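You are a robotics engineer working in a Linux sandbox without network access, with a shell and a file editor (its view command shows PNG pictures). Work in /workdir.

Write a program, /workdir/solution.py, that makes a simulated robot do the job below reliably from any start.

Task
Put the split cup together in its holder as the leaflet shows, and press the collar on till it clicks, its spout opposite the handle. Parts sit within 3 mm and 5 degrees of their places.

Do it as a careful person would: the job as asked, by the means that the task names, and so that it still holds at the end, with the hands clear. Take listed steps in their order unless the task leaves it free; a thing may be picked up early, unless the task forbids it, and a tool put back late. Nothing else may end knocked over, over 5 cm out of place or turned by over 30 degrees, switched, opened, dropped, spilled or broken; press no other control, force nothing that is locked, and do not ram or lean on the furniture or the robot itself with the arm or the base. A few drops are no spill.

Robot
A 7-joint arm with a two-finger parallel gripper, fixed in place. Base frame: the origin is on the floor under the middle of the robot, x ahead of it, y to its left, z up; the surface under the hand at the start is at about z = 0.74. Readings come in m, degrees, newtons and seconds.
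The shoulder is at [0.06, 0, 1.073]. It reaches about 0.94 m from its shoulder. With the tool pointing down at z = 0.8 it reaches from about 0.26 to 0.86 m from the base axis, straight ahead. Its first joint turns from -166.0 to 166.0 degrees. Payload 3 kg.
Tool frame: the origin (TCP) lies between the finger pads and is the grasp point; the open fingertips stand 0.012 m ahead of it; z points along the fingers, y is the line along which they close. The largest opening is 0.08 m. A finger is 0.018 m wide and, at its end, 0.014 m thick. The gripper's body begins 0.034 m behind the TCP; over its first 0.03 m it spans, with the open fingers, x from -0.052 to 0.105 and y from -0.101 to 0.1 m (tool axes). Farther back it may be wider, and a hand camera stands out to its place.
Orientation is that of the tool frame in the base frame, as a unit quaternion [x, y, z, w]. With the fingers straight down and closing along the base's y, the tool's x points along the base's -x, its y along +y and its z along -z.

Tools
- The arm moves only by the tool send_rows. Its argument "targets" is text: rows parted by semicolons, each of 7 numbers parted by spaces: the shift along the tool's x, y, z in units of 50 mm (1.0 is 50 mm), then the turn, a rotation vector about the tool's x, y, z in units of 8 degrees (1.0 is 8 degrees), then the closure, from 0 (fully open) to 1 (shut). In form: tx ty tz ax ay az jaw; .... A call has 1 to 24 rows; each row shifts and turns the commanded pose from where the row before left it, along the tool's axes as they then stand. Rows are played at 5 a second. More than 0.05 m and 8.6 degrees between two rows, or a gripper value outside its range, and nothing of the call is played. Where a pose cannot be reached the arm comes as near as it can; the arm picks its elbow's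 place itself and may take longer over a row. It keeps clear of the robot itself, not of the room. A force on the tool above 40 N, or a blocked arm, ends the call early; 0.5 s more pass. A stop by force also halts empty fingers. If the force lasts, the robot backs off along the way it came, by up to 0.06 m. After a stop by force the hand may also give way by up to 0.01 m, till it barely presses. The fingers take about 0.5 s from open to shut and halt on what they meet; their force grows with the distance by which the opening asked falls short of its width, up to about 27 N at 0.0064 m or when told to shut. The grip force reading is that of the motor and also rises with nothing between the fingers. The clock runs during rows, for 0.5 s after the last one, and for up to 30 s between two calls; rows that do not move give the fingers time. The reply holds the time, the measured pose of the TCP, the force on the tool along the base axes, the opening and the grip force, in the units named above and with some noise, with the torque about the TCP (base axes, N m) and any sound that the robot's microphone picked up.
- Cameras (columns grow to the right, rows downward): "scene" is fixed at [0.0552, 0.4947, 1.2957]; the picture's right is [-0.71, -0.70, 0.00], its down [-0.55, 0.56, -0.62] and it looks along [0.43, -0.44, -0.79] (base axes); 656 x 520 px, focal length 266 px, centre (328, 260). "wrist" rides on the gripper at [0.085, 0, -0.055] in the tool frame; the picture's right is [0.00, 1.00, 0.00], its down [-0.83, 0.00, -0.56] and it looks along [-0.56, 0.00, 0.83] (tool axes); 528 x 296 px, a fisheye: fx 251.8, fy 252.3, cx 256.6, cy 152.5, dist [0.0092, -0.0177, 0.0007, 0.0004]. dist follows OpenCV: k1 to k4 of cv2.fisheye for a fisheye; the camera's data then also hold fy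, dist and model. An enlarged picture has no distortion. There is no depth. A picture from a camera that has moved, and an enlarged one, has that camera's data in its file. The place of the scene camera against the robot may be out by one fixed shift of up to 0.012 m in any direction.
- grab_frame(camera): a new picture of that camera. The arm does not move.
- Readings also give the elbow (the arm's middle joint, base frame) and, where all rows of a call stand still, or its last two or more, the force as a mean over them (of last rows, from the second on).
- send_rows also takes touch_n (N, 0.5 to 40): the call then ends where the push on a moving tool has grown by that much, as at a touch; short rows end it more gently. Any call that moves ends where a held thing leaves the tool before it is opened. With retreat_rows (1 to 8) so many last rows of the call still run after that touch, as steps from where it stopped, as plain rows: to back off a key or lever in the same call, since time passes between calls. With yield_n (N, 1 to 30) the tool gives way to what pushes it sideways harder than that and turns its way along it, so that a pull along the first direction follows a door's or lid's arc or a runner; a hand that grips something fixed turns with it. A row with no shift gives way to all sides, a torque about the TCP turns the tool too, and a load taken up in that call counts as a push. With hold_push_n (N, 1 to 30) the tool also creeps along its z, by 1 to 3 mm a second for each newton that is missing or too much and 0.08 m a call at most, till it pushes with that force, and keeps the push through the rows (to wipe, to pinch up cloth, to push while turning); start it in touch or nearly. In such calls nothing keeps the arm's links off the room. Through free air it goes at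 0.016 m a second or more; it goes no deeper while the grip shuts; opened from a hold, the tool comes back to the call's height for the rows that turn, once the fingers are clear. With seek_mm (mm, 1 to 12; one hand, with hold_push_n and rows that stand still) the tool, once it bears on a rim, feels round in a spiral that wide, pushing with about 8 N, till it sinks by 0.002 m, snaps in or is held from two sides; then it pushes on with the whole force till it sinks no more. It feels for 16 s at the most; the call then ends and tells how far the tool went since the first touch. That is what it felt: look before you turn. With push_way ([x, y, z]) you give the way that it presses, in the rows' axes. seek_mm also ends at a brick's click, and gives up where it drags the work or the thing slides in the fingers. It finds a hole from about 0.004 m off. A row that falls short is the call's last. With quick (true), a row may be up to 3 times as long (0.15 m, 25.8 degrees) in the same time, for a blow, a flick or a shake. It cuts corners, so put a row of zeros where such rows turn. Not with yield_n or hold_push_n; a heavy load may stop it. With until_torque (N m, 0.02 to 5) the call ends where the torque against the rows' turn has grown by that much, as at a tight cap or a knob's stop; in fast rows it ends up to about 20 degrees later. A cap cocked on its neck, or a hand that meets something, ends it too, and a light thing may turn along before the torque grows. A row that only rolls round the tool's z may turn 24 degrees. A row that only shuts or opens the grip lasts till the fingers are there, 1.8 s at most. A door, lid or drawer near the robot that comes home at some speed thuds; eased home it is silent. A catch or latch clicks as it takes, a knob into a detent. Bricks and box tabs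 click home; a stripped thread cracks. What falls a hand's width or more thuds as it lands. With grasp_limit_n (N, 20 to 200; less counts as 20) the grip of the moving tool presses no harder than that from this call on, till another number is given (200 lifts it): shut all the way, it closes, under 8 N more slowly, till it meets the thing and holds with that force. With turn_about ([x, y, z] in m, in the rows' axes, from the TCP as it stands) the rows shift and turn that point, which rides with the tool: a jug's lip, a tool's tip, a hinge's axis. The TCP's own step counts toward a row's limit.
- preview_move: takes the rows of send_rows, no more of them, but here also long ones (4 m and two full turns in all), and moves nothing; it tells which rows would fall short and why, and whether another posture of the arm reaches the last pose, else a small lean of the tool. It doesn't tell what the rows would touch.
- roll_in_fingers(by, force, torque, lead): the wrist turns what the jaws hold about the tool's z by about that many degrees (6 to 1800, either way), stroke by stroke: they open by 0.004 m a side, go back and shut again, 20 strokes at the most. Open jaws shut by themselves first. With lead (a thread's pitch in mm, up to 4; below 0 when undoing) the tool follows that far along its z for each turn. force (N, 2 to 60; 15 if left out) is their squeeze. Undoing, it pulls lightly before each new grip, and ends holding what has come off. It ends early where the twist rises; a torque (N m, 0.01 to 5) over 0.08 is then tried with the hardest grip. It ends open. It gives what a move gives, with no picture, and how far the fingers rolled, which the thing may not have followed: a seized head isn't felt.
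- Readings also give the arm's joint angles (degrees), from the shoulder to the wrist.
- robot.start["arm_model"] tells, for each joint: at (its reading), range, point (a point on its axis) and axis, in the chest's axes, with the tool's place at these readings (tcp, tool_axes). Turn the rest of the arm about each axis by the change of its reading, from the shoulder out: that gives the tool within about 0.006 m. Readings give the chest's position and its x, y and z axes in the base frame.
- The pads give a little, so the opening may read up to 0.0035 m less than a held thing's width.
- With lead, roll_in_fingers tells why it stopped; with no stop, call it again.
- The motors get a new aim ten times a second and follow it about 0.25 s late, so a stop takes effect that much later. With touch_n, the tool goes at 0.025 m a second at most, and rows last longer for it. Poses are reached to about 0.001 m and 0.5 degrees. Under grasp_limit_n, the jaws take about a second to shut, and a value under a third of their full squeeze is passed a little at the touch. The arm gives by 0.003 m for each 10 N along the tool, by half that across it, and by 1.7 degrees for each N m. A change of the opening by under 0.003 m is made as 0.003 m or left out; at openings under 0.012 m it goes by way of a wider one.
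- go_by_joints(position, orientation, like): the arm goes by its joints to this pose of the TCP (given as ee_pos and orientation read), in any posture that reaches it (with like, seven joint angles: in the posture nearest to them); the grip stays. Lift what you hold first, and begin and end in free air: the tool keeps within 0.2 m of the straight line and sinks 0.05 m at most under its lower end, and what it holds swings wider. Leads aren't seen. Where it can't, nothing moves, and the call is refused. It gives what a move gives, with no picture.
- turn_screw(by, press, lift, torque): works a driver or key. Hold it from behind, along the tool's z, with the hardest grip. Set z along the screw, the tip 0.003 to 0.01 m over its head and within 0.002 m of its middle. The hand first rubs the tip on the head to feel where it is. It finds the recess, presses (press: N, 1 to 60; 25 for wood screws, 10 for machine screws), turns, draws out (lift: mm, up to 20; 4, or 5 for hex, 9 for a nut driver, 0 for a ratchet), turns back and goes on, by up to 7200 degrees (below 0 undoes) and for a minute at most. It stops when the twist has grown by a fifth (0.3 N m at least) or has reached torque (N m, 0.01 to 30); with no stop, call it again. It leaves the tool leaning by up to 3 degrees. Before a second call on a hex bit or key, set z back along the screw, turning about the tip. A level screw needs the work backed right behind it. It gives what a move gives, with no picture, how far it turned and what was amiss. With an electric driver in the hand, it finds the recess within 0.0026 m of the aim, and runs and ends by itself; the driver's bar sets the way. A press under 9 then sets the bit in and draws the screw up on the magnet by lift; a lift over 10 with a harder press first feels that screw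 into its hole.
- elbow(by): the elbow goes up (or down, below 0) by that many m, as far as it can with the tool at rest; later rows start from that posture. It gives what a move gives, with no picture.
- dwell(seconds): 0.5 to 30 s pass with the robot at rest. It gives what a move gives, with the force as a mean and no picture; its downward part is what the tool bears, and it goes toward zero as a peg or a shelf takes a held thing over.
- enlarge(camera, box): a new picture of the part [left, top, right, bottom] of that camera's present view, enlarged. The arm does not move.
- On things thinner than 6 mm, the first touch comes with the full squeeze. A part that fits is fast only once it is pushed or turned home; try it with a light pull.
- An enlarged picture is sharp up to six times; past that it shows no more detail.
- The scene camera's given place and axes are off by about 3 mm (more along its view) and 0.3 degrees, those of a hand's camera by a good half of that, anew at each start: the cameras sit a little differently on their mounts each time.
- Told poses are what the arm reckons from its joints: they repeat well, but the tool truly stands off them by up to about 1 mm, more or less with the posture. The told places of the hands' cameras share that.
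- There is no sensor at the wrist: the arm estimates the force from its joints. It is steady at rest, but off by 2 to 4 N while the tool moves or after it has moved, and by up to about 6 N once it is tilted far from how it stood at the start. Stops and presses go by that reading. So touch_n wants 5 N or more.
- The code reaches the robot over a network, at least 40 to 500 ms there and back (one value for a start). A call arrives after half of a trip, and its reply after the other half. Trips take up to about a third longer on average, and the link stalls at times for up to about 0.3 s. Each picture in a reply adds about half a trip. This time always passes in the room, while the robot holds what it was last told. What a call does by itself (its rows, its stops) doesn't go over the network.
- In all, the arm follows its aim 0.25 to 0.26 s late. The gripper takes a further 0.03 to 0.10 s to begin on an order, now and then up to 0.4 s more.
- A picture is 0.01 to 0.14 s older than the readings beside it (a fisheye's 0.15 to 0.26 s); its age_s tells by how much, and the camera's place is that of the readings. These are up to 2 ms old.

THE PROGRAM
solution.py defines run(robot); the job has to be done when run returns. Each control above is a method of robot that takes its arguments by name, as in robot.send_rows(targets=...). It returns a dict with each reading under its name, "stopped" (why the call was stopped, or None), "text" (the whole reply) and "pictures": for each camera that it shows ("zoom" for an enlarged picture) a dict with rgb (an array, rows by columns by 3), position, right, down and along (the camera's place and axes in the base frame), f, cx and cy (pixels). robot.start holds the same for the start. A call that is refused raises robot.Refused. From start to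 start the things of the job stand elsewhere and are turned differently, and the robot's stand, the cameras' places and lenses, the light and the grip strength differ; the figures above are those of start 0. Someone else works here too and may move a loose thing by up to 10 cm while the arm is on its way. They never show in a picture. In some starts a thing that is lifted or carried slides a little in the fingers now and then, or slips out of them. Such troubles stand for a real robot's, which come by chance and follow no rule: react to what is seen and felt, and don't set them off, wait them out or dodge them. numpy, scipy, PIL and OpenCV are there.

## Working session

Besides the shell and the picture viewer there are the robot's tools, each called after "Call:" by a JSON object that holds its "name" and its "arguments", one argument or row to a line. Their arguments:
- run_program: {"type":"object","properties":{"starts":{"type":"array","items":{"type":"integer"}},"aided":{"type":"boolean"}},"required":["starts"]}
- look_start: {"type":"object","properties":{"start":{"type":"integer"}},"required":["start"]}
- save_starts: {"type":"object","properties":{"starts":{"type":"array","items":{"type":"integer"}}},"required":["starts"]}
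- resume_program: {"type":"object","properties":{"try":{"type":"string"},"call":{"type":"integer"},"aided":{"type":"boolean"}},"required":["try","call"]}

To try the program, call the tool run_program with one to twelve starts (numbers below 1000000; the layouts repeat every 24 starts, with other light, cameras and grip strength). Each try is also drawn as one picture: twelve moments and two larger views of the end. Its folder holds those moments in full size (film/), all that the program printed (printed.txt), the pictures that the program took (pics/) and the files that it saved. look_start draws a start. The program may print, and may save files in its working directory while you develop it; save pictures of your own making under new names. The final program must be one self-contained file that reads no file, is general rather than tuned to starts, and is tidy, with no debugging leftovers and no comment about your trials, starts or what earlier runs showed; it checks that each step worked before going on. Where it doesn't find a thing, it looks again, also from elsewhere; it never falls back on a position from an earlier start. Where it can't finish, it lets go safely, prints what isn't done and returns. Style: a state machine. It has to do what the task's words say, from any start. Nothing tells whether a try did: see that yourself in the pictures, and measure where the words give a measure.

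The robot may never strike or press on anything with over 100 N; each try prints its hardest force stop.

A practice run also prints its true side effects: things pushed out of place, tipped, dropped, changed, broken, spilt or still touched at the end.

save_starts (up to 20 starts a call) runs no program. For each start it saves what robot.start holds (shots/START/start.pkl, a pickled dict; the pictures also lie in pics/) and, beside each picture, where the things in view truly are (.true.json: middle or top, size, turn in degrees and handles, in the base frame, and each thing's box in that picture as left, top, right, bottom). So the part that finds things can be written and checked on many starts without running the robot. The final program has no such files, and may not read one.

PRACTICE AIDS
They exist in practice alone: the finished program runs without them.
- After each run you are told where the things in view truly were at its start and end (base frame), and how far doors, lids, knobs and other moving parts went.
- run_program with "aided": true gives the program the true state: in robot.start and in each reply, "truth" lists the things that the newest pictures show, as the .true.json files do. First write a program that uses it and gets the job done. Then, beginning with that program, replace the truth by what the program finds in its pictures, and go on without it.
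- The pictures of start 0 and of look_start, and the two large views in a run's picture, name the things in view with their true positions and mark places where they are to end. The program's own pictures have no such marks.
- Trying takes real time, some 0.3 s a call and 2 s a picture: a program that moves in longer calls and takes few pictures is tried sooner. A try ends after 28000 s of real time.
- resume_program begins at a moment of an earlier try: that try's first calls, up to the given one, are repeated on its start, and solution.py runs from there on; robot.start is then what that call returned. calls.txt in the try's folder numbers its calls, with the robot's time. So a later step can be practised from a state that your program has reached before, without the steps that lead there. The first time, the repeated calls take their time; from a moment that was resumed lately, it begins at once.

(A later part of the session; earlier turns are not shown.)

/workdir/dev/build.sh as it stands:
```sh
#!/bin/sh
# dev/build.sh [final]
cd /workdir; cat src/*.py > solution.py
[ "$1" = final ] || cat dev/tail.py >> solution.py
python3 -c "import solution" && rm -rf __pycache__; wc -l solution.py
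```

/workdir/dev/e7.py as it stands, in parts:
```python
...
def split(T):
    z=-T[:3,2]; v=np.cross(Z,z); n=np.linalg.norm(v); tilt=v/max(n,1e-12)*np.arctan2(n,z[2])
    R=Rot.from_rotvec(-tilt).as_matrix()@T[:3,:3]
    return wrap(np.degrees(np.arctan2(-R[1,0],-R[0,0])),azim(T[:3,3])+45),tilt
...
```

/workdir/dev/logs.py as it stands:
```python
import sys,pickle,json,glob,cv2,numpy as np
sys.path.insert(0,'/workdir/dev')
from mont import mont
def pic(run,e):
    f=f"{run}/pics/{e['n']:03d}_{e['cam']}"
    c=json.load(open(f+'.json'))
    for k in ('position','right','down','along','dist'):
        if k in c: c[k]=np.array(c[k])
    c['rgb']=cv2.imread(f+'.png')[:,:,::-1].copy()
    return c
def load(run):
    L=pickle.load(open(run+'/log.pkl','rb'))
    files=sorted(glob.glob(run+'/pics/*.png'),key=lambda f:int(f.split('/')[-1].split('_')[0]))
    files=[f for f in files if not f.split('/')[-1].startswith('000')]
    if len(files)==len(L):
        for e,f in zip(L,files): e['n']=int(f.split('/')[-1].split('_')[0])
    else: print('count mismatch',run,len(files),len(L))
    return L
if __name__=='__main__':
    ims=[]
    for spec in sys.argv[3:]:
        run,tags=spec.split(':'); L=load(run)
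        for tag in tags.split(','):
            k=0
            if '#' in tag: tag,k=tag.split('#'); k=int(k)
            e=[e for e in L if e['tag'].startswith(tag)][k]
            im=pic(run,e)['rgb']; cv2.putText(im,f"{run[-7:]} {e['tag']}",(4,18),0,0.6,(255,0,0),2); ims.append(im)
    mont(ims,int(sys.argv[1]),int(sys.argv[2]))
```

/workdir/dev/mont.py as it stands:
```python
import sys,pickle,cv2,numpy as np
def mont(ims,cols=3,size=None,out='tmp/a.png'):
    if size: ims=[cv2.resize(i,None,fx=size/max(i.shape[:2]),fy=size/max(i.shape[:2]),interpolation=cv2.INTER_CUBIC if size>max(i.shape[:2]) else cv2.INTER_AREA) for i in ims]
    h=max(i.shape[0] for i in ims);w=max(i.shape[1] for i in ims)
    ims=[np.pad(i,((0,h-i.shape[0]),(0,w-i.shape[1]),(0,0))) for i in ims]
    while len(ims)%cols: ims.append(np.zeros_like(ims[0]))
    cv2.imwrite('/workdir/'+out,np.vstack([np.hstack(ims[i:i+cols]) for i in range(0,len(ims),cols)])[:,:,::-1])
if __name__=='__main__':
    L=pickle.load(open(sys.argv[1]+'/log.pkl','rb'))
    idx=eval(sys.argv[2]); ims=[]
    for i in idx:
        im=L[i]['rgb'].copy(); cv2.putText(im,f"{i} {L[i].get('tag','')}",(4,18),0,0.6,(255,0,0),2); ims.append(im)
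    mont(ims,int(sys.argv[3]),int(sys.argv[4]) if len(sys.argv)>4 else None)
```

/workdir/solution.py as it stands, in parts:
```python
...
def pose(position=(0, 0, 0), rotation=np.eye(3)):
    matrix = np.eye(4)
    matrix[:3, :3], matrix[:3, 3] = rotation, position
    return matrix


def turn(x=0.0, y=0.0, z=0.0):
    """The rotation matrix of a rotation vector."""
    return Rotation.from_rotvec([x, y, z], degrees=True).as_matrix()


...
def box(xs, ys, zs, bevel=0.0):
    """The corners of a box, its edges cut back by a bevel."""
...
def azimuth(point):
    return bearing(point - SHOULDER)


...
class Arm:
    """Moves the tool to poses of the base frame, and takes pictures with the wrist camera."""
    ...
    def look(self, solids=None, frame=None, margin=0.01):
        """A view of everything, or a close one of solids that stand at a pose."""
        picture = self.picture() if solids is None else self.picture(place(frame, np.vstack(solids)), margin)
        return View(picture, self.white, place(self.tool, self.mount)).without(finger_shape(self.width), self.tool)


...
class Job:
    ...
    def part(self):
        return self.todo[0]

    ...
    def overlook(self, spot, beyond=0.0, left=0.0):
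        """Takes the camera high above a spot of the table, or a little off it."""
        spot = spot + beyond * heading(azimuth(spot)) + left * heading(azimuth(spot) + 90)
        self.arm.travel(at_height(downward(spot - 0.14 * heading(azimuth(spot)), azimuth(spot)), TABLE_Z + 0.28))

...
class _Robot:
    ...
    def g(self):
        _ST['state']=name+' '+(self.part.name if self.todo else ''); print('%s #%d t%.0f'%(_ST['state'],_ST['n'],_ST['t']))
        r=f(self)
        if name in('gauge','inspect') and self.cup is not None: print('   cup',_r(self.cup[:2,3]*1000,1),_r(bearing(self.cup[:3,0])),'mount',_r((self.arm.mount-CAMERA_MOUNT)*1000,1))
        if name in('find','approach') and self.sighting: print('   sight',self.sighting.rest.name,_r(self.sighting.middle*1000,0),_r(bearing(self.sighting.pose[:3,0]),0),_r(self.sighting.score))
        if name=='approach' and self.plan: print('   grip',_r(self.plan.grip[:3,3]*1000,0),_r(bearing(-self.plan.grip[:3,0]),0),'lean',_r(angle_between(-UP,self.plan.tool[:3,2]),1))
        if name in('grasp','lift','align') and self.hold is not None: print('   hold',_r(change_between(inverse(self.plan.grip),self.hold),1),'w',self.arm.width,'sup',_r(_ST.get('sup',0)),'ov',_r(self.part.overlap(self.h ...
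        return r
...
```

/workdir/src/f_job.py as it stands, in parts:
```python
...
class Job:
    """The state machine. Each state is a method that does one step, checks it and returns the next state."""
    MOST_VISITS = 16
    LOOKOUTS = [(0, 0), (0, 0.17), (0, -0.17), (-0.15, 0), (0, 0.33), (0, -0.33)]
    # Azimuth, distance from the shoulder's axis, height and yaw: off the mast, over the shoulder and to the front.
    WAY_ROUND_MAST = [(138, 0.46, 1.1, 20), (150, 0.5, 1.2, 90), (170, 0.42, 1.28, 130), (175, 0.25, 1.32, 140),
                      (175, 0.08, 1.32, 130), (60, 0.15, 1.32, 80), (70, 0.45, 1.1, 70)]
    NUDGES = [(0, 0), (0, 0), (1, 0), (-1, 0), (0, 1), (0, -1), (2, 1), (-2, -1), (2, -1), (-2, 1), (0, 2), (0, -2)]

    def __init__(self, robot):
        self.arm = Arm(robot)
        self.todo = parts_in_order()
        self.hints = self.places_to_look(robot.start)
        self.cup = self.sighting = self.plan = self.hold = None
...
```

Call:
{"name": "run_program", "arguments": {
  "starts": [116,274]
}}

```text
start 116: the program ran to its end; ended at 17 s after 52 calls; force stops 0; side effects: none; picture: runs/032_start116/film.png
truly, at the start (base frame, m): short divider middle [-0.006, 0.709, 0.775], turned 6.0 degrees; medium divider middle [0.004, 0.613, 0.775], turned 6.0 degrees; long divider middle [-0.01, 0.741, 0.775], turned 6.0 degrees; medium divider middle [-0.003, 0.677, 0.775], turned 6.0 degrees; short divider middle [0.001, 0.645, 0.775], turned 6.0 degrees; slide-in handle middle [0.183, 0.517, 0.756], turned 23.0 degrees; spout collar middle [0.322, 0.69, 0.752], turned 166.0 degrees; pouring strainer middle [-0.245, 0.527, 0.757], turned 0.0 degrees
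truly, at the end (base frame, m): short divider middle [-0.006, 0.709, 0.775], turned 6.0 degrees; medium divider middle [0.004, 0.613, 0.775], turned 6.0 degrees; long divider middle [-0.01, 0.741, 0.775], turned 6.0 degrees; medium divider middle [-0.003, 0.677, 0.775], turned 6.0 degrees; short divider middle [0.001, 0.645, 0.775], turned 6.0 degrees; slide-in handle middle [0.183, 0.517, 0.756], turned 23.0 degrees; spout collar middle [0.322, 0.69, 0.752], turned 166.0 degrees; pouring strainer middle [-0.245, 0.527, 0.757], turned 0.0 degrees

start 274: the program ran to its end; ended at 7 s after 52 calls; force stops 0; side effects: none; picture: runs/032_start274/film.png
truly, at the start (base frame, m): short divider middle [0.091, 0.677, 0.775], turned 3.0 degrees; medium divider middle [0.096, 0.581, 0.775], turned 3.0 degrees; long divider middle [0.09, 0.709, 0.775], turned 3.0 degrees; medium divider middle [0.093, 0.645, 0.775], turned 3.0 degrees; short divider middle [0.094, 0.613, 0.775], turned 3.0 degrees; slide-in handle middle [0.404, 0.606, 0.756], turned -99.0 degrees; spout collar middle [0.436, 0.707, 0.752], turned 180.0 degrees; pouring strainer middle [-0.145, 0.577, 0.757], turned 0.0 degrees
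truly, at the end (base frame, m): short divider middle [0.091, 0.677, 0.775], turned 3.0 degrees; medium divider middle [0.096, 0.581, 0.775], turned 3.0 degrees; long divider middle [0.09, 0.709, 0.775], turned 3.0 degrees; medium divider middle [0.093, 0.645, 0.775], turned 3.0 degrees; short divider middle [0.094, 0.613, 0.775], turned 3.0 degrees; slide-in handle middle [0.404, 0.606, 0.756], turned -99.0 degrees; spout collar middle [0.436, 0.707, 0.752], turned 180.0 degrees; pouring strainer middle [-0.145, 0.577, 0.757], turned 0.0 degrees
```

```bash
cd /workdir; for r in $(ls -d runs/* | tail -2); do echo $r; cat $r/out.txt; echo; done
```

```text
runs/032_start116
dz 0.00 d 0.02 0:1 30:1 60:1 90:1 120:1 150:1 180:1 210:0 240:0 270:0 300:0 330:0
dz 0.00 d 0.06 0:1 30:1 60:1 90:1 120:1 150:1 180:1 210:0 240:0 270:0 300:0 330:0
dz 0.03 d 0.02 0:1 30:1 60:1 90:1 120:1 150:1 180:1 210:0 240:0 270:0 300:0 330:0
dz 0.03 d 0.06 0:1 30:1 60:1 90:1 120:1 150:1 180:1 210:0 240:0 270:0 300:0 330:0
every row is in reach
(0.05, [68.4, -38.2, 51.8, 143.3, 32.1, 66.4, 99.0], [-0.058, -0.1209, 1.353], None)
(-0.05, [56.5, -49.9, 59.7, 141.9, 43.4, 74.5, 89.9], [-0.118, -0.1401, 1.3081], None)
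(-0.05, [52.5, -55.3, 61.6, 141.3, 47.7, 78.5, 86.5], [-0.142, -0.1439, 1.285], None)
runs/032_start274
dz 0.00 d 0.02 0:1 30:1 60:1 90:1 120:1 150:1 180:1 210:1 240:0 270:0 300:0 330:1
dz 0.00 d 0.06 0:1 30:1 60:1 90:1 120:1 150:1 180:1 210:1 240:0 270:0 300:0 330:0
dz 0.03 d 0.02 0:1 30:1 60:1 90:1 120:1 150:1 180:1 210:1 240:1 270:0 300:0 330:1
dz 0.03 d 0.06 0:1 30:1 60:1 90:1 120:1 150:1 180:1 210:1 240:0 270:0 300:0 330:0
every row is in reach
(0.05, [62.8, -37.1, 55.6, 146.3, 34.5, 61.9, 94.1], [-0.0708, -0.105, 1.353], None)
(-0.05, [52.0, -49.0, 63.4, 144.8, 46.0, 70.2, 85.2], [-0.1301, -0.123, 1.3079], None)
(-0.05, [44.7, -61.0, 66.6, 143.5, 54.9, 79.6, 78.5], [-0.178, -0.1301, 1.2551], None)
```

```bash
cd /workdir; sed -i 's/(138, 0.46, 1.1, 20)/(130, 0.53, 1.1, 20)/' src/f_job.py; dev/build.sh; cat > dev/stop_at_gauge.py <<'EOF'
Job.gauge=lambda self: print('GAUGE',_ST['rep']['joint angles'])
_play=Arm.play
def _play2(self,*a,**k):
    try: return _play(self,*a,**k)
    except Mishap as e: print('   OFF mishap',e,_ST['rep']['ee_pos'],_ST['rep']['joint angles']); raise
Arm.play=_play2
EOF
cat dev/stop_at_gauge.py >> solution.py
```

```text
1217 solution.py
```

Call:
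{"name": "run_program", "arguments": {
  "starts": [116,274,265]
}}

```text
start 116: the program ran to its end; ended at 25 s after 14 calls; force stops 0; side effects: none; picture: runs/033_start116/film.png
truly, at the start (base frame, m): short divider middle [-0.006, 0.709, 0.775], turned 6.0 degrees; medium divider middle [0.004, 0.613, 0.775], turned 6.0 degrees; long divider middle [-0.01, 0.741, 0.775], turned 6.0 degrees; medium divider middle [-0.003, 0.677, 0.775], turned 6.0 degrees; short divider middle [0.001, 0.645, 0.775], turned 6.0 degrees; slide-in handle middle [0.183, 0.517, 0.756], turned 23.0 degrees; spout collar middle [0.322, 0.69, 0.752], turned 166.0 degrees; pouring strainer middle [-0.245, 0.527, 0.757], turned 0.0 degrees
truly, at the end (base frame, m): short divider middle [-0.006, 0.709, 0.775], turned 6.0 degrees; medium divider middle [0.004, 0.613, 0.775], turned 6.0 degrees; long divider middle [-0.01, 0.741, 0.775], turned 6.0 degrees; medium divider middle [-0.003, 0.677, 0.775], turned 6.0 degrees; short divider middle [0.001, 0.645, 0.775], turned 6.0 degrees; slide-in handle middle [0.183, 0.517, 0.756], turned 23.0 degrees; spout collar middle [0.322, 0.69, 0.752], turned 166.0 degrees; split cup body middle [0.159, 0.687, 0.777], turned 0.0 degrees; slotted block middle [-0.003, 0.677, 0.751], turned 6.0 degrees
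GAUGE [81.8, 3.9, 0.3, 121.5, -0.3, 54.5, 0.3] END t24 calls 14

start 274: the program ran to its end; ended at 23 s after 14 calls; force stops 0; side effects: none; picture: runs/033_start274/film.png
truly, at the start (base frame, m): short divider middle [0.091, 0.677, 0.775], turned 3.0 degrees; medium divider middle [0.096, 0.581, 0.775], turned 3.0 degrees; long divider middle [0.09, 0.709, 0.775], turned 3.0 degrees; medium divider middle [0.093, 0.645, 0.775], turned 3.0 degrees; short divider middle [0.094, 0.613, 0.775], turned 3.0 degrees; slide-in handle middle [0.404, 0.606, 0.756], turned -99.0 degrees; spout collar middle [0.436, 0.707, 0.752], turned 180.0 degrees; pouring strainer middle [-0.145, 0.577, 0.757], turned 0.0 degrees
truly, at the end (base frame, m): short divider middle [0.091, 0.677, 0.775], turned 3.0 degrees; medium divider middle [0.096, 0.581, 0.775], turned 3.0 degrees; long divider middle [0.09, 0.709, 0.775], turned 3.0 degrees; medium divider middle [0.093, 0.645, 0.775], turned 3.0 degrees; short divider middle [0.094, 0.613, 0.775], turned 3.0 degrees; slide-in handle middle [0.404, 0.606, 0.756], turned -99.0 degrees; spout collar middle [0.436, 0.707, 0.752], turned 180.0 degrees; split cup body middle [0.259, 0.737, 0.777], turned 0.0 degrees; slotted block middle [0.093, 0.645, 0.751], turned 3.0 degrees; split cup leaflet middle [0.225, 0.955, 0.873], turned 12.0 degrees
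GAUGE [78.0, 14.2, -2.8, 107.7, 0.7, 58.2, -0.2] END t23 calls 14

start 265: the program ran to its end; ended at 23 s after 14 calls; force stops 0; side effects: none; picture: runs/033_start265/film.png
truly, at the start (base frame, m): short divider middle [0.018, 0.774, 0.775], turned -9.0 degrees; medium divider middle [0.003, 0.679, 0.775], turned -9.0 degrees; long divider middle [0.023, 0.805, 0.775], turned -9.0 degrees; medium divider middle [0.013, 0.742, 0.775], turned -9.0 degrees; short divider middle [0.008, 0.711, 0.775], turned -9.0 degrees; slide-in handle middle [0.329, 0.603, 0.756], turned 172.0 degrees; spout collar middle [0.383, 0.771, 0.752], turned -176.0 degrees; pouring strainer middle [-0.195, 0.627, 0.757], turned 0.0 degrees
truly, at the end (base frame, m): short divider middle [0.018, 0.774, 0.775], turned -9.0 degrees; medium divider middle [0.003, 0.679, 0.775], turned -9.0 degrees; long divider middle [0.023, 0.805, 0.775], turned -9.0 degrees; medium divider middle [0.013, 0.742, 0.775], turned -9.0 degrees; short divider middle [0.008, 0.711, 0.775], turned -9.0 degrees; slide-in handle middle [0.329, 0.603, 0.756], turned 172.0 degrees; spout collar middle [0.383, 0.771, 0.752], turned -176.0 degrees; split cup body middle [0.209, 0.787, 0.777], turned 0.0 degrees; slotted block middle [0.013, 0.742, 0.751], turned -9.0 degrees; split cup leaflet middle [0.215, 1.03, 0.873], turned 15.0 degrees
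GAUGE [81.6, 21.1, -2.7, 97.5, 1.2, 61.2, -0.8] END t23 calls 14
```

```bash
cd /workdir; for r in $(ls -d runs/* | tail -3); do echo $r; cat $r/out.txt | cut -c1-160 | head -14 | grep -v "^END\|^GAUGE"; done
```

```text
runs/033_start116
get_ready long divider #0 t0
get_ready long divider #8 t19
survey long divider #8 t19
runs/033_start265
get_ready long divider #0 t0
get_ready long divider #8 t18
survey long divider #8 t18
runs/033_start274
get_ready long divider #0 t0
get_ready long divider #8 t18
survey long divider #8 t18
```

```bash
cd /workdir
cat > dev/drop.py <<'EOF'
# practice harness: lets one part go in mid-carry. DROP=(names, stop afterwards)
_rows=Arm.rows; _D={}
def _rows2(self,poses):
    t=_rows(self,poses); j=_ST['job']
    if 'rng' not in _D:
        _D['rng']=g=np.random.default_rng(int(abs(self.first_tool[:3,3]).sum()*1e4)); _D['k']=DROP[0][g.integers(len(DROP[0]))]; _D['f']=g.uniform(*DROP[2])
    if _ST['state'].startswith('align') and 7-len(j.todo)==_D['k'] and 'done' not in _D and len(poses)>3:
        R=[r.split() for r in t.split('; ')]; k=int(_D['f']*len(R)); _D['done']=1
        for r in R[k:]: r[6]='%.3f'%(1-(j.part.thickness+.004)/.08)
        t='; '.join(' '.join(r) for r in R); print('   OFF DROP',j.part.name,k,len(R))
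    return t
Arm.rows=_rows2
if DROP[1]:
    _find=Job.find
    def _find2(self):
        if 'done' not in _D: return _find(self)
        _ST['state']='dropped'
        for b,l in [(0,.17),(0,-.17),(0,0)]: self.overlook(self.cup[:3,3],b,l); self.arm.look()
        self.arm.look([box((-220,220),(-170,170),(-68,))],pose(self.cup[:3,3],turn(z=azimuth(self.cup[:3,3])+90)))
    Job.find=_find2
EOF
dev/build.sh; (echo "DROP=([0,1,2,3,4],True,(0.0,0.95))"; cat dev/drop.py) >> solution.py
```

```text
1217 solution.py
```

Call:
{"name": "run_program", "arguments": {
  "starts": [0,2,3,6,7,9,11,12,14,18]
}}

```text
start 0: the program ran to its end; ended at 52 s after 37 calls; force stops 0; side effects: none; picture: runs/034_start0/film.png
truly, at the start (base frame, m): short divider middle [0.355, 0.499, 0.775], turned -53.0 degrees; medium divider middle [0.279, 0.44, 0.775], turned -53.0 degrees; long divider middle [0.381, 0.518, 0.775], turned -53.0 degrees; medium divider middle [0.33, 0.479, 0.775], turned -53.0 degrees; short divider middle [0.304, 0.46, 0.775], turned -53.0 degrees; slide-in handle middle [0.503, 0.245, 0.756], turned -30.0 degrees; spout collar middle [0.593, 0.287, 0.752], turned -47.0 degrees; split cup body middle [0.457, 0.373, 0.777], turned -45.0 degrees; slotted block middle [0.33, 0.479, 0.751], turned -53.0 degrees; split cup leaflet middle [0.648, 0.547, 0.873], turned -39.0 degrees; drip tray middle [0.182, 0.67, 0.747], turned -45.0 degrees; pouring strainer middle [0.058, 0.546, 0.757], turned -45.0 degrees
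truly, at the end (base frame, m): short divider middle [0.354, 0.498, 0.775], turned -53.0 degrees; medium divider middle [0.279, 0.44, 0.775], turned -53.0 degrees; long divider middle [0.432, 0.484, 0.754], turned -136.0 degrees; medium divider middle [0.33, 0.479, 0.775], turned -53.0 degrees; short divider middle [0.305, 0.46, 0.775], turned -53.0 degrees; slide-in handle middle [0.503, 0.245, 0.756], turned -30.0 degrees; spout collar middle [0.593, 0.287, 0.752], turned -47.0 degrees; split cup body middle [0.457, 0.373, 0.777], turned -45.0 degrees; slotted block middle [0.33, 0.479, 0.751], turned -53.0 degrees; split cup leaflet middle [0.648, 0.547, 0.873], turned -39.0 degrees
   cup [454.1, 375.7] -44.97 mount [-0.2, -0.4, 0.5] END t52 calls 37

start 2: the program ran to its end; ended at 87 s after 63 calls; force stops 0; side effects: none; picture: runs/034_start2/film.png
truly, at the start (base frame, m): short divider middle [0.521, 0.583, 0.775], turned -17.0 degrees; medium divider middle [0.492, 0.491, 0.775], turned -17.0 degrees; long divider middle [0.53, 0.613, 0.775], turned -17.0 degrees; medium divider middle [0.511, 0.552, 0.775], turned -17.0 degrees; short divider middle [0.502, 0.522, 0.775], turned -17.0 degrees; slide-in handle middle [0.617, 0.28, 0.756], turned 173.0 degrees; spout collar middle [0.788, 0.325, 0.752], turned -160.0 degrees; split cup body middle [0.669, 0.444, 0.777], turned -45.0 degrees; slotted block middle [0.511, 0.552, 0.751], turned -17.0 degrees
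truly, at the end (base frame, m): short divider middle [0.521, 0.582, 0.775], turned -17.0 degrees; medium divider middle [0.527, 0.485, 0.791], turned 12.0 degrees; long divider middle [0.666, 0.447, 0.779], turned 135.0 degrees; medium divider middle [0.511, 0.552, 0.775], turned -17.0 degrees; short divider middle [0.502, 0.521, 0.775], turned -17.0 degrees; slide-in handle middle [0.617, 0.28, 0.756], turned 173.0 degrees; spout collar middle [0.788, 0.325, 0.752], turned -160.0 degrees; split cup body middle [0.669, 0.444, 0.777], turned -45.0 degrees; slotted block middle [0.511, 0.552, 0.751], turned -17.0 degrees; split cup leaflet middle [0.852, 0.645, 0.873], turned -62.0 degrees
   cup [665.7, 446.5] -45.38 mount [0.2, 0.8, 0.2] END t87 calls 63

start 3: the program ran to its end; ended at 54 s after 38 calls; force stops 0; side effects: none; picture: runs/034_start3/film.png
truly, at the start (base frame, m): short divider middle [0.44, 0.585, 0.775], turned -22.0 degrees; medium divider middle [0.403, 0.497, 0.775], turned -22.0 degrees; long divider middle [0.452, 0.615, 0.775], turned -22.0 degrees; medium divider middle [0.428, 0.556, 0.775], turned -22.0 degrees; short divider middle [0.415, 0.526, 0.775], turned -22.0 degrees; slide-in handle middle [0.516, 0.192, 0.756], turned -122.0 degrees; spout collar middle [0.707, 0.307, 0.752], turned -117.0 degrees
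truly, at the end (base frame, m): short divider middle [0.44, 0.585, 0.775], turned -22.0 degrees; medium divider middle [0.403, 0.497, 0.775], turned -22.0 degrees; long divider middle [0.458, 0.606, 0.791], turned -15.0 degrees; medium divider middle [0.428, 0.556, 0.775], turned -22.0 degrees; short divider middle [0.415, 0.526, 0.775], turned -22.0 degrees; slide-in handle middle [0.516, 0.192, 0.756], turned -122.0 degrees; spout collar middle [0.707, 0.307, 0.752], turned -117.0 degrees; split cup body middle [0.563, 0.409, 0.777], turned -45.0 degrees; slotted block middle [0.428, 0.556, 0.751], turned -22.0 degrees; split cup leaflet middle [0.713, 0.599, 0.873], turned -41.0 degrees
   cup [559.3, 411.3] -44.97 mount [0.6, -0.8, -1.5] END t54 calls 38

start 6: the program ran to its end; ended at 55 s after 39 calls; force stops 0; side effects: none; picture: runs/034_start6/film.png
truly, at the start (base frame, m): short divider middle [0.499, 0.544, 0.775], turned -38.0 degrees; medium divider middle [0.44, 0.469, 0.775], turned -38.0 degrees; long divider middle [0.519, 0.569, 0.775], turned -38.0 degrees; medium divider middle [0.479, 0.519, 0.775], turned -38.0 degrees; short divider middle [0.459, 0.494, 0.775], turned -38.0 degrees; slide-in handle middle [0.738, 0.199, 0.756], turned -117.0 degrees; spout collar middle [0.801, 0.318, 0.752], turned -158.0 degrees
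truly, at the end (base frame, m): short divider middle [0.499, 0.544, 0.775], turned -38.0 degrees; medium divider middle [0.44, 0.469, 0.775], turned -38.0 degrees; long divider middle [0.577, 0.508, 0.741], turned 55.0 degrees; medium divider middle [0.479, 0.519, 0.775], turned -38.0 degrees; short divider middle [0.459, 0.494, 0.775], turned -38.0 degrees; slide-in handle middle [0.738, 0.199, 0.756], turned -117.0 degrees; spout collar middle [0.801, 0.318, 0.752], turned -158.0 degrees; split cup body middle [0.669, 0.443, 0.777], turned -45.0 degrees; slotted block middle [0.479, 0.519, 0.751], turned -38.0 degrees
   cup [665.9, 447.2] -45.05 mount [0.8, -0.5, 4.1] END t54 calls 39

start 7: the program ran to its end; ended at 202 s after 136 calls; force stops 0; side effects: none; picture: runs/034_start7/film.png
truly, at the start (base frame, m): short divider middle [0.466, 0.462, 0.775], turned -80.0 degrees; medium divider middle [0.372, 0.445, 0.775], turned -80.0 degrees; long divider middle [0.498, 0.468, 0.775], turned -80.0 degrees; medium divider middle [0.435, 0.457, 0.775], turned -80.0 degrees; short divider middle [0.403, 0.451, 0.775], turned -80.0 degrees; slide-in handle middle [0.419, 0.151, 0.756], turned -106.0 degrees; spout collar middle [0.586, 0.122, 0.752], turned 61.0 degrees; split cup body middle [0.528, 0.302, 0.777], turned -45.0 degrees
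truly, at the end (base frame, m): short divider middle [0.548, 0.329, 0.779], turned -45.0 degrees; medium divider middle [0.537, 0.317, 0.779], turned -45.0 degrees; long divider middle [0.525, 0.305, 0.779], turned -45.0 degrees; medium divider middle [0.513, 0.293, 0.779], turned -45.0 degrees; short divider middle [0.455, 0.39, 0.753], turned -82.0 degrees; slide-in handle middle [0.419, 0.151, 0.756], turned -106.0 degrees; spout collar middle [0.586, 0.122, 0.752], turned 61.0 degrees; split cup body middle [0.527, 0.302, 0.777], turned -45.0 degrees; slotted block middle [0.435, 0.457, 0.751], turned -80.0 degrees
   cup [525.1, 304.8] -44.78 mount [1.6, 0.9, 1.5] END t201 calls 136

start 9: the program ran to its end; ended at 90 s after 61 calls; force stops 0; side effects: none; picture: runs/034_start9/film.png
truly, at the start (base frame, m): short divider middle [0.549, 0.558, 0.775], turned -80.0 degrees; medium divider middle [0.454, 0.542, 0.775], turned -80.0 degrees; long divider middle [0.58, 0.564, 0.775], turned -80.0 degrees; medium divider middle [0.517, 0.553, 0.775], turned -80.0 degrees; short divider middle [0.486, 0.547, 0.775], turned -80.0 degrees; slide-in handle middle [0.495, 0.366, 0.756], turned 91.0 degrees; spout collar middle [0.663, 0.202, 0.752], turned -26.0 degrees; pouring strainer middle [0.235, 0.581, 0.757], turned -45.0 degrees; slotted block middle [0.517, 0.553, 0.751], turned -80.0 degrees; drip tray middle [0.359, 0.705, 0.747], turned -45.0 degrees
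truly, at the end (base frame, m): short divider middle [0.551, 0.559, 0.775], turned -80.0 degrees; medium divider middle [0.531, 0.477, 0.753], turned -15.0 degrees; long divider middle [0.631, 0.411, 0.779], turned -45.0 degrees; medium divider middle [0.52, 0.554, 0.775], turned -80.0 degrees; short divider middle [0.486, 0.548, 0.775], turned -80.0 degrees; slide-in handle middle [0.495, 0.366, 0.756], turned 91.0 degrees; spout collar middle [0.663, 0.202, 0.752], turned -26.0 degrees; split cup body middle [0.634, 0.408, 0.777], turned -45.0 degrees; slotted block middle [0.519, 0.553, 0.751], turned -80.0 degrees; split cup leaflet middle [0.83, 0.575, 0.873], turned -35.0 degrees
   cup [630.1, 411.0] -44.78 mount [1.3, -0.4, 0.1] END t89 calls 61

start 11: the program ran to its end; ended at 135 s after 86 calls; force stops 0; side effects: none; picture: runs/034_start11/film.png
truly, at the start (base frame, m): short divider middle [0.345, 0.526, 0.775], turned -10.0 degrees; medium divider middle [0.329, 0.431, 0.775], turned -10.0 degrees; long divider middle [0.351, 0.557, 0.775], turned -10.0 degrees; medium divider middle [0.34, 0.494, 0.775], turned -10.0 degrees; short divider middle [0.335, 0.463, 0.775], turned -10.0 degrees; slide-in handle middle [0.571, 0.271, 0.756], turned -83.0 degrees; spout collar middle [0.688, 0.353, 0.752], turned 135.0 degrees; split cup body middle [0.528, 0.444, 0.777], turned -45.0 degrees; slotted block middle [0.34, 0.494, 0.751], turned -10.0 degrees
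truly, at the end (base frame, m): short divider middle [0.345, 0.526, 0.775], turned -9.0 degrees; medium divider middle [0.537, 0.459, 0.779], turned 135.0 degrees; long divider middle [0.525, 0.447, 0.779], turned 135.0 degrees; medium divider middle [0.37, 0.473, 0.784], turned -7.0 degrees; short divider middle [0.335, 0.461, 0.775], turned -9.0 degrees; slide-in handle middle [0.571, 0.271, 0.756], turned -83.0 degrees; spout collar middle [0.688, 0.353, 0.752], turned 135.0 degrees; split cup body middle [0.528, 0.444, 0.777], turned -45.0 degrees; slotted block middle [0.34, 0.494, 0.751], turned -9.0 degrees
   cup [524.6, 447.4] -44.38 mount [1.0, -0.3, -0.8] END t134 calls 86

start 12: the program ran to its end; ended at 146 s after 87 calls; force stops 0; side effects: none; picture: runs/034_start12/film.png
truly, at the start (base frame, m): short divider middle [0.118, 0.65, 0.775], turned 2.0 degrees; medium divider middle [0.121, 0.554, 0.775], turned 2.0 degrees; long divider middle [0.117, 0.682, 0.775], turned 2.0 degrees; medium divider middle [0.119, 0.618, 0.775], turned 2.0 degrees; short divider middle [0.12, 0.586, 0.775], turned 2.0 degrees; slide-in handle middle [0.286, 0.488, 0.756], turned 20.0 degrees; spout collar middle [0.442, 0.605, 0.752], turned -4.0 degrees; slotted block middle [0.119, 0.618, 0.751], turned 2.0 degrees; split cup body middle [0.259, 0.637, 0.777], turned 0.0 degrees; pouring strainer middle [-0.145, 0.477, 0.757], turned 0.0 degrees
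truly, at the end (base frame, m): short divider middle [0.118, 0.65, 0.775], turned 2.0 degrees; medium divider middle [0.256, 0.654, 0.779], turned -180.0 degrees; long divider middle [0.255, 0.637, 0.779], turned -180.0 degrees; medium divider middle [0.18, 0.636, 0.76], turned 92.0 degrees; short divider middle [0.12, 0.586, 0.775], turned 2.0 degrees; slide-in handle middle [0.286, 0.488, 0.756], turned 20.0 degrees; spout collar middle [0.442, 0.605, 0.752], turned -4.0 degrees; split cup body middle [0.26, 0.637, 0.777], turned 0.0 degrees; slotted block middle [0.119, 0.618, 0.751], turned 2.0 degrees; split cup leaflet middle [0.225, 0.908, 0.873], turned 13.0 degrees; pouring strainer middle [-0.145, 0.477, 0.757], turned 0.0 degrees
   cup [254.2, 636.5] 0.19 mount [0.2, -0.9, 2.5] END t145 calls 87

start 14: the program ran to its end; ended at 95 s after 67 calls; force stops 0; side effects: none; picture: runs/034_start14/film.png
truly, at the start (base frame, m): short divider middle [0.413, 0.507, 0.775], turned -35.0 degrees; medium divider middle [0.359, 0.428, 0.775], turned -35.0 degrees; long divider middle [0.432, 0.533, 0.775], turned -35.0 degrees; medium divider middle [0.395, 0.481, 0.775], turned -35.0 degrees; short divider middle [0.377, 0.454, 0.775], turned -35.0 degrees; slide-in handle middle [0.341, 0.303, 0.756], turned -21.0 degrees; spout collar middle [0.614, 0.205, 0.752], turned 178.0 degrees; split cup body middle [0.528, 0.373, 0.777], turned -45.0 degrees; slotted block middle [0.395, 0.481, 0.751], turned -35.0 degrees
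truly, at the end (base frame, m): short divider middle [0.414, 0.508, 0.775], turned -34.0 degrees; medium divider middle [0.515, 0.397, 0.809], turned 83.0 degrees; long divider middle [0.525, 0.376, 0.779], turned 136.0 degrees; medium divider middle [0.396, 0.481, 0.775], turned -34.0 degrees; short divider middle [0.378, 0.455, 0.775], turned -34.0 degrees; slide-in handle middle [0.341, 0.303, 0.756], turned -21.0 degrees; spout collar middle [0.614, 0.205, 0.752], turned 178.0 degrees; split cup body middle [0.528, 0.373, 0.777], turned -45.0 degrees; slotted block middle [0.396, 0.481, 0.751], turned -34.0 degrees; split cup leaflet middle [0.703, 0.573, 0.873], turned -50.0 degrees
   cup [523.8, 376.4] -44.3 mount [-0.3, -1.7, 1.0] END t95 calls 67

start 18: the program ran to its end; ended at 195 s after 130 calls; force stops 0; side effects: none; picture: runs/034_start18/film.png
truly, at the start (base frame, m): short divider middle [0.428, 0.51, 0.775], turned -15.0 degrees; medium divider middle [0.404, 0.417, 0.775], turned -15.0 degrees; long divider middle [0.437, 0.541, 0.775], turned -15.0 degrees; medium divider middle [0.42, 0.479, 0.775], turned -15.0 degrees; short divider middle [0.412, 0.448, 0.775], turned -15.0 degrees; slide-in handle middle [0.501, 0.218, 0.756], turned 145.0 degrees; spout collar middle [0.728, 0.251, 0.752], turned -94.0 degrees; slotted block middle [0.42, 0.479, 0.751], turned -15.0 degrees; split cup body middle [0.598, 0.373, 0.777], turned -45.0 degrees; pouring strainer middle [0.199, 0.546, 0.757], turned -45.0 degrees
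truly, at the end (base frame, m): short divider middle [0.62, 0.4, 0.779], turned 135.0 degrees; medium divider middle [0.608, 0.388, 0.779], turned 135.0 degrees; long divider middle [0.596, 0.376, 0.779], turned 135.0 degrees; medium divider middle [0.584, 0.364, 0.779], turned 135.0 degrees; short divider middle [0.501, 0.423, 0.741], turned 41.0 degrees; slide-in handle middle [0.501, 0.218, 0.756], turned 145.0 degrees; spout collar middle [0.728, 0.251, 0.752], turned -94.0 degrees; split cup body middle [0.599, 0.373, 0.777], turned -45.0 degrees; slotted block middle [0.42, 0.479, 0.751], turned -15.0 degrees; split cup leaflet middle [0.807, 0.531, 0.873], turned -39.0 degrees
   cup [595.6, 375.9] -44.62 mount [-0.4, -0.1, -3.5] END t195 calls 130
```

```bash
cd /workdir; B=$(ls -d runs/* | tail -1 | cut -c6-8); grep -H "DROP" runs/${B}_*/out.txt; python3 dev/logs.py 4 480 $(for r in runs/${B}_*; do grep -q DROP $r/out.txt && echo "$r:#-1"; done)
```

```text
runs/034_start0/out.txt:   OFF DROP long divider 1 7
runs/034_start11/out.txt:   OFF DROP medium divider 3 22
runs/034_start12/out.txt:   OFF DROP medium divider 10 24
runs/034_start14/out.txt:   OFF DROP medium divider 17 24
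runs/034_start18/out.txt:   OFF DROP short divider 5 23
runs/034_start2/out.txt:   OFF DROP medium divider 4 23
runs/034_start3/out.txt:   OFF DROP long divider 1 24
runs/034_start6/out.txt:   OFF DROP long divider 10 24
runs/034_start7/out.txt:   OFF DROP short divider 1 8
runs/034_start9/out.txt:   OFF DROP medium divider 3 9
```

View /workdir/tmp/a.png

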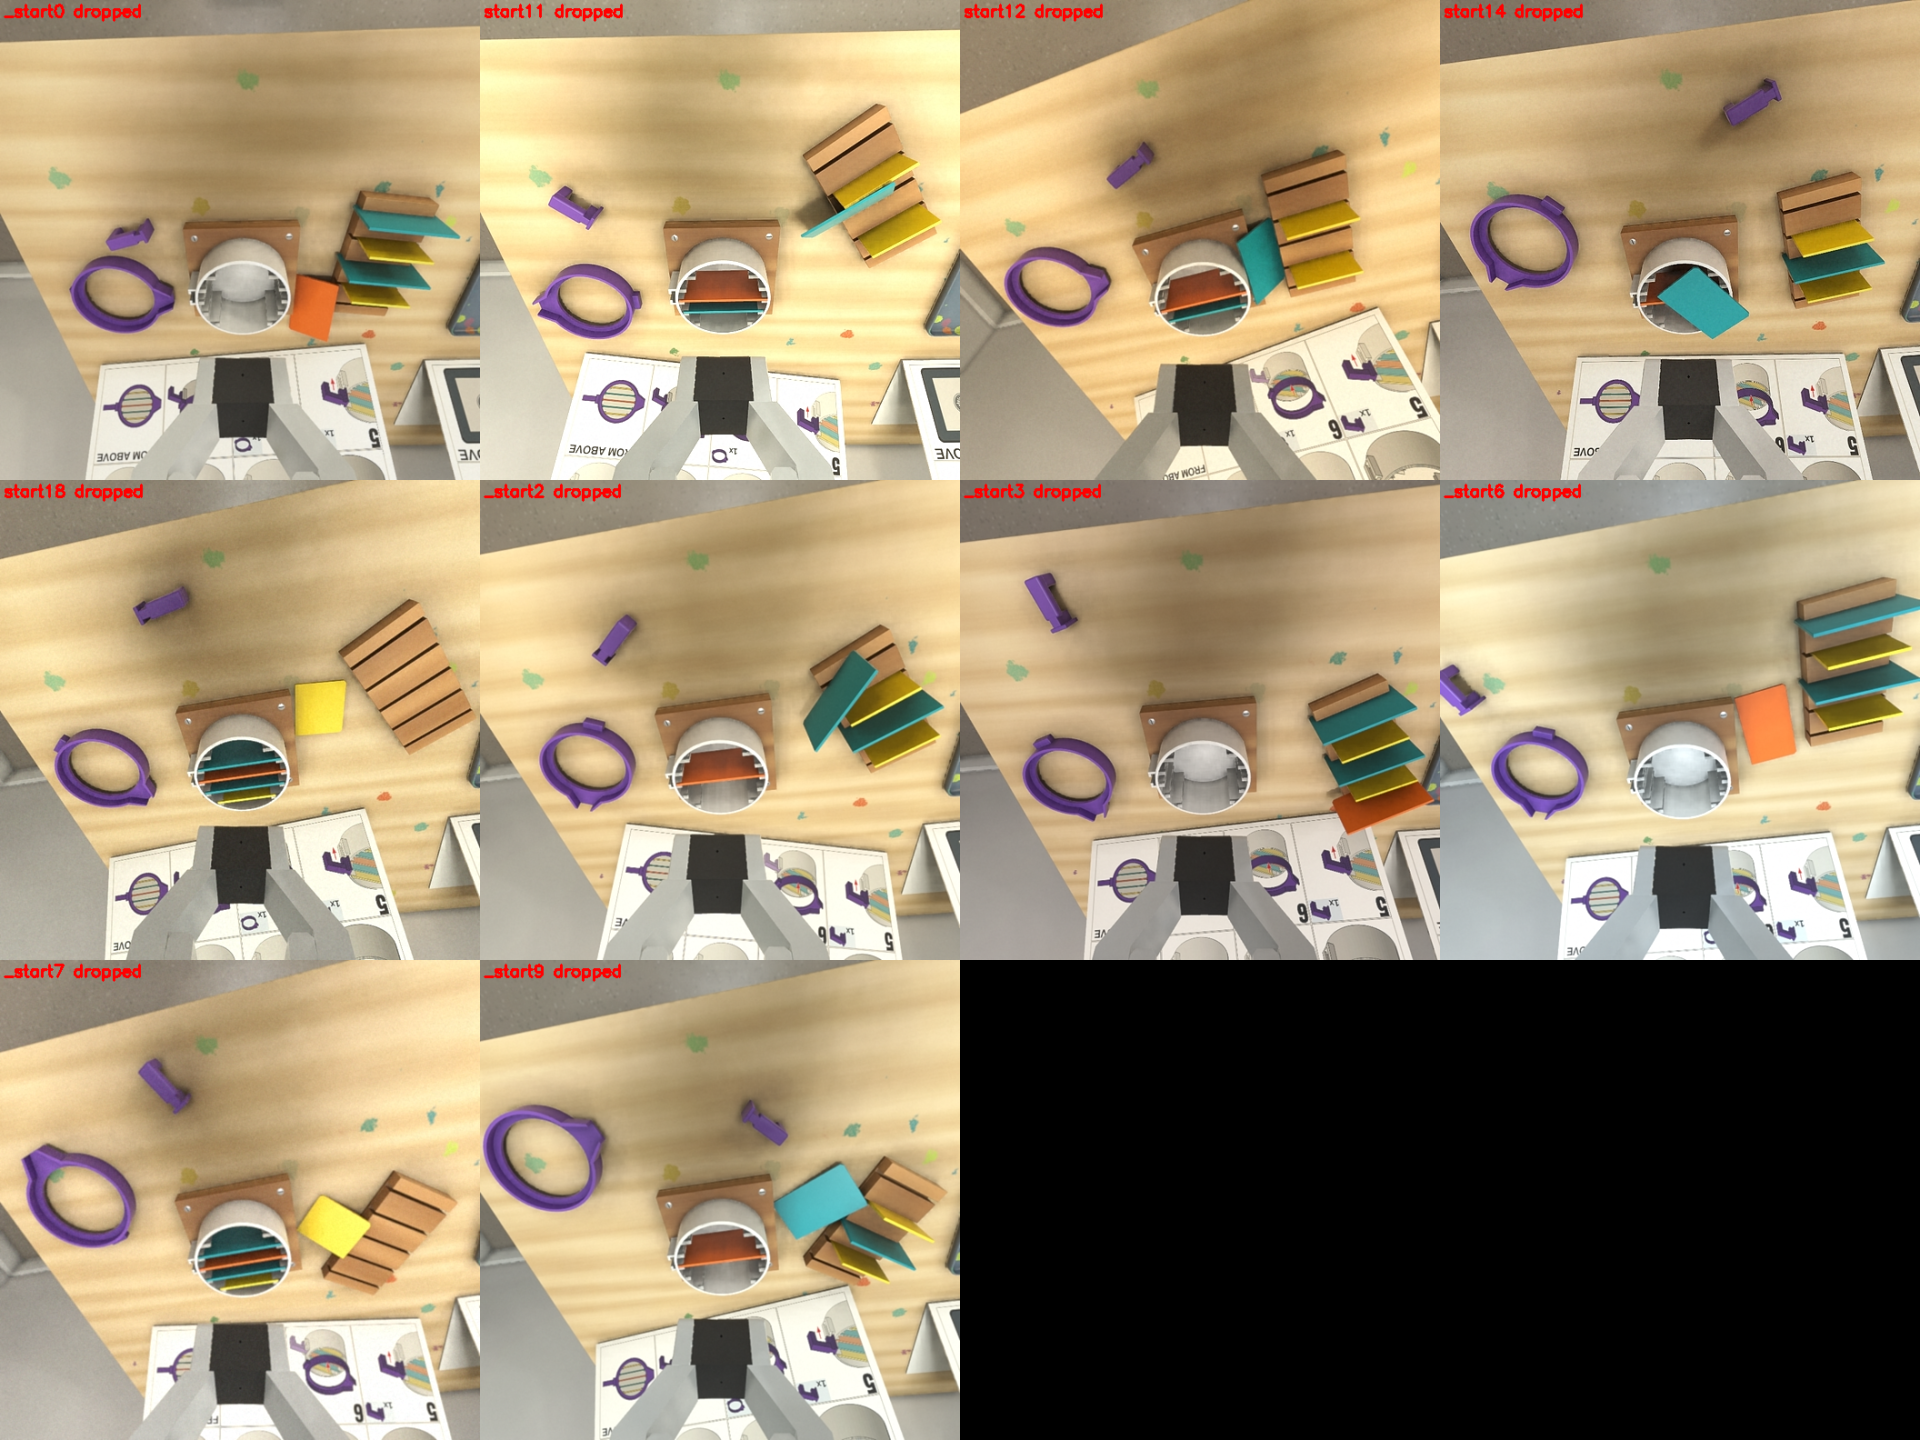

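```bash
cd /workdir; dev/build.sh; (echo "DROP=([5,6],True,(0.0,0.95))"; cat dev/drop.py) >> solution.py
```

```text
1217 solution.py
```

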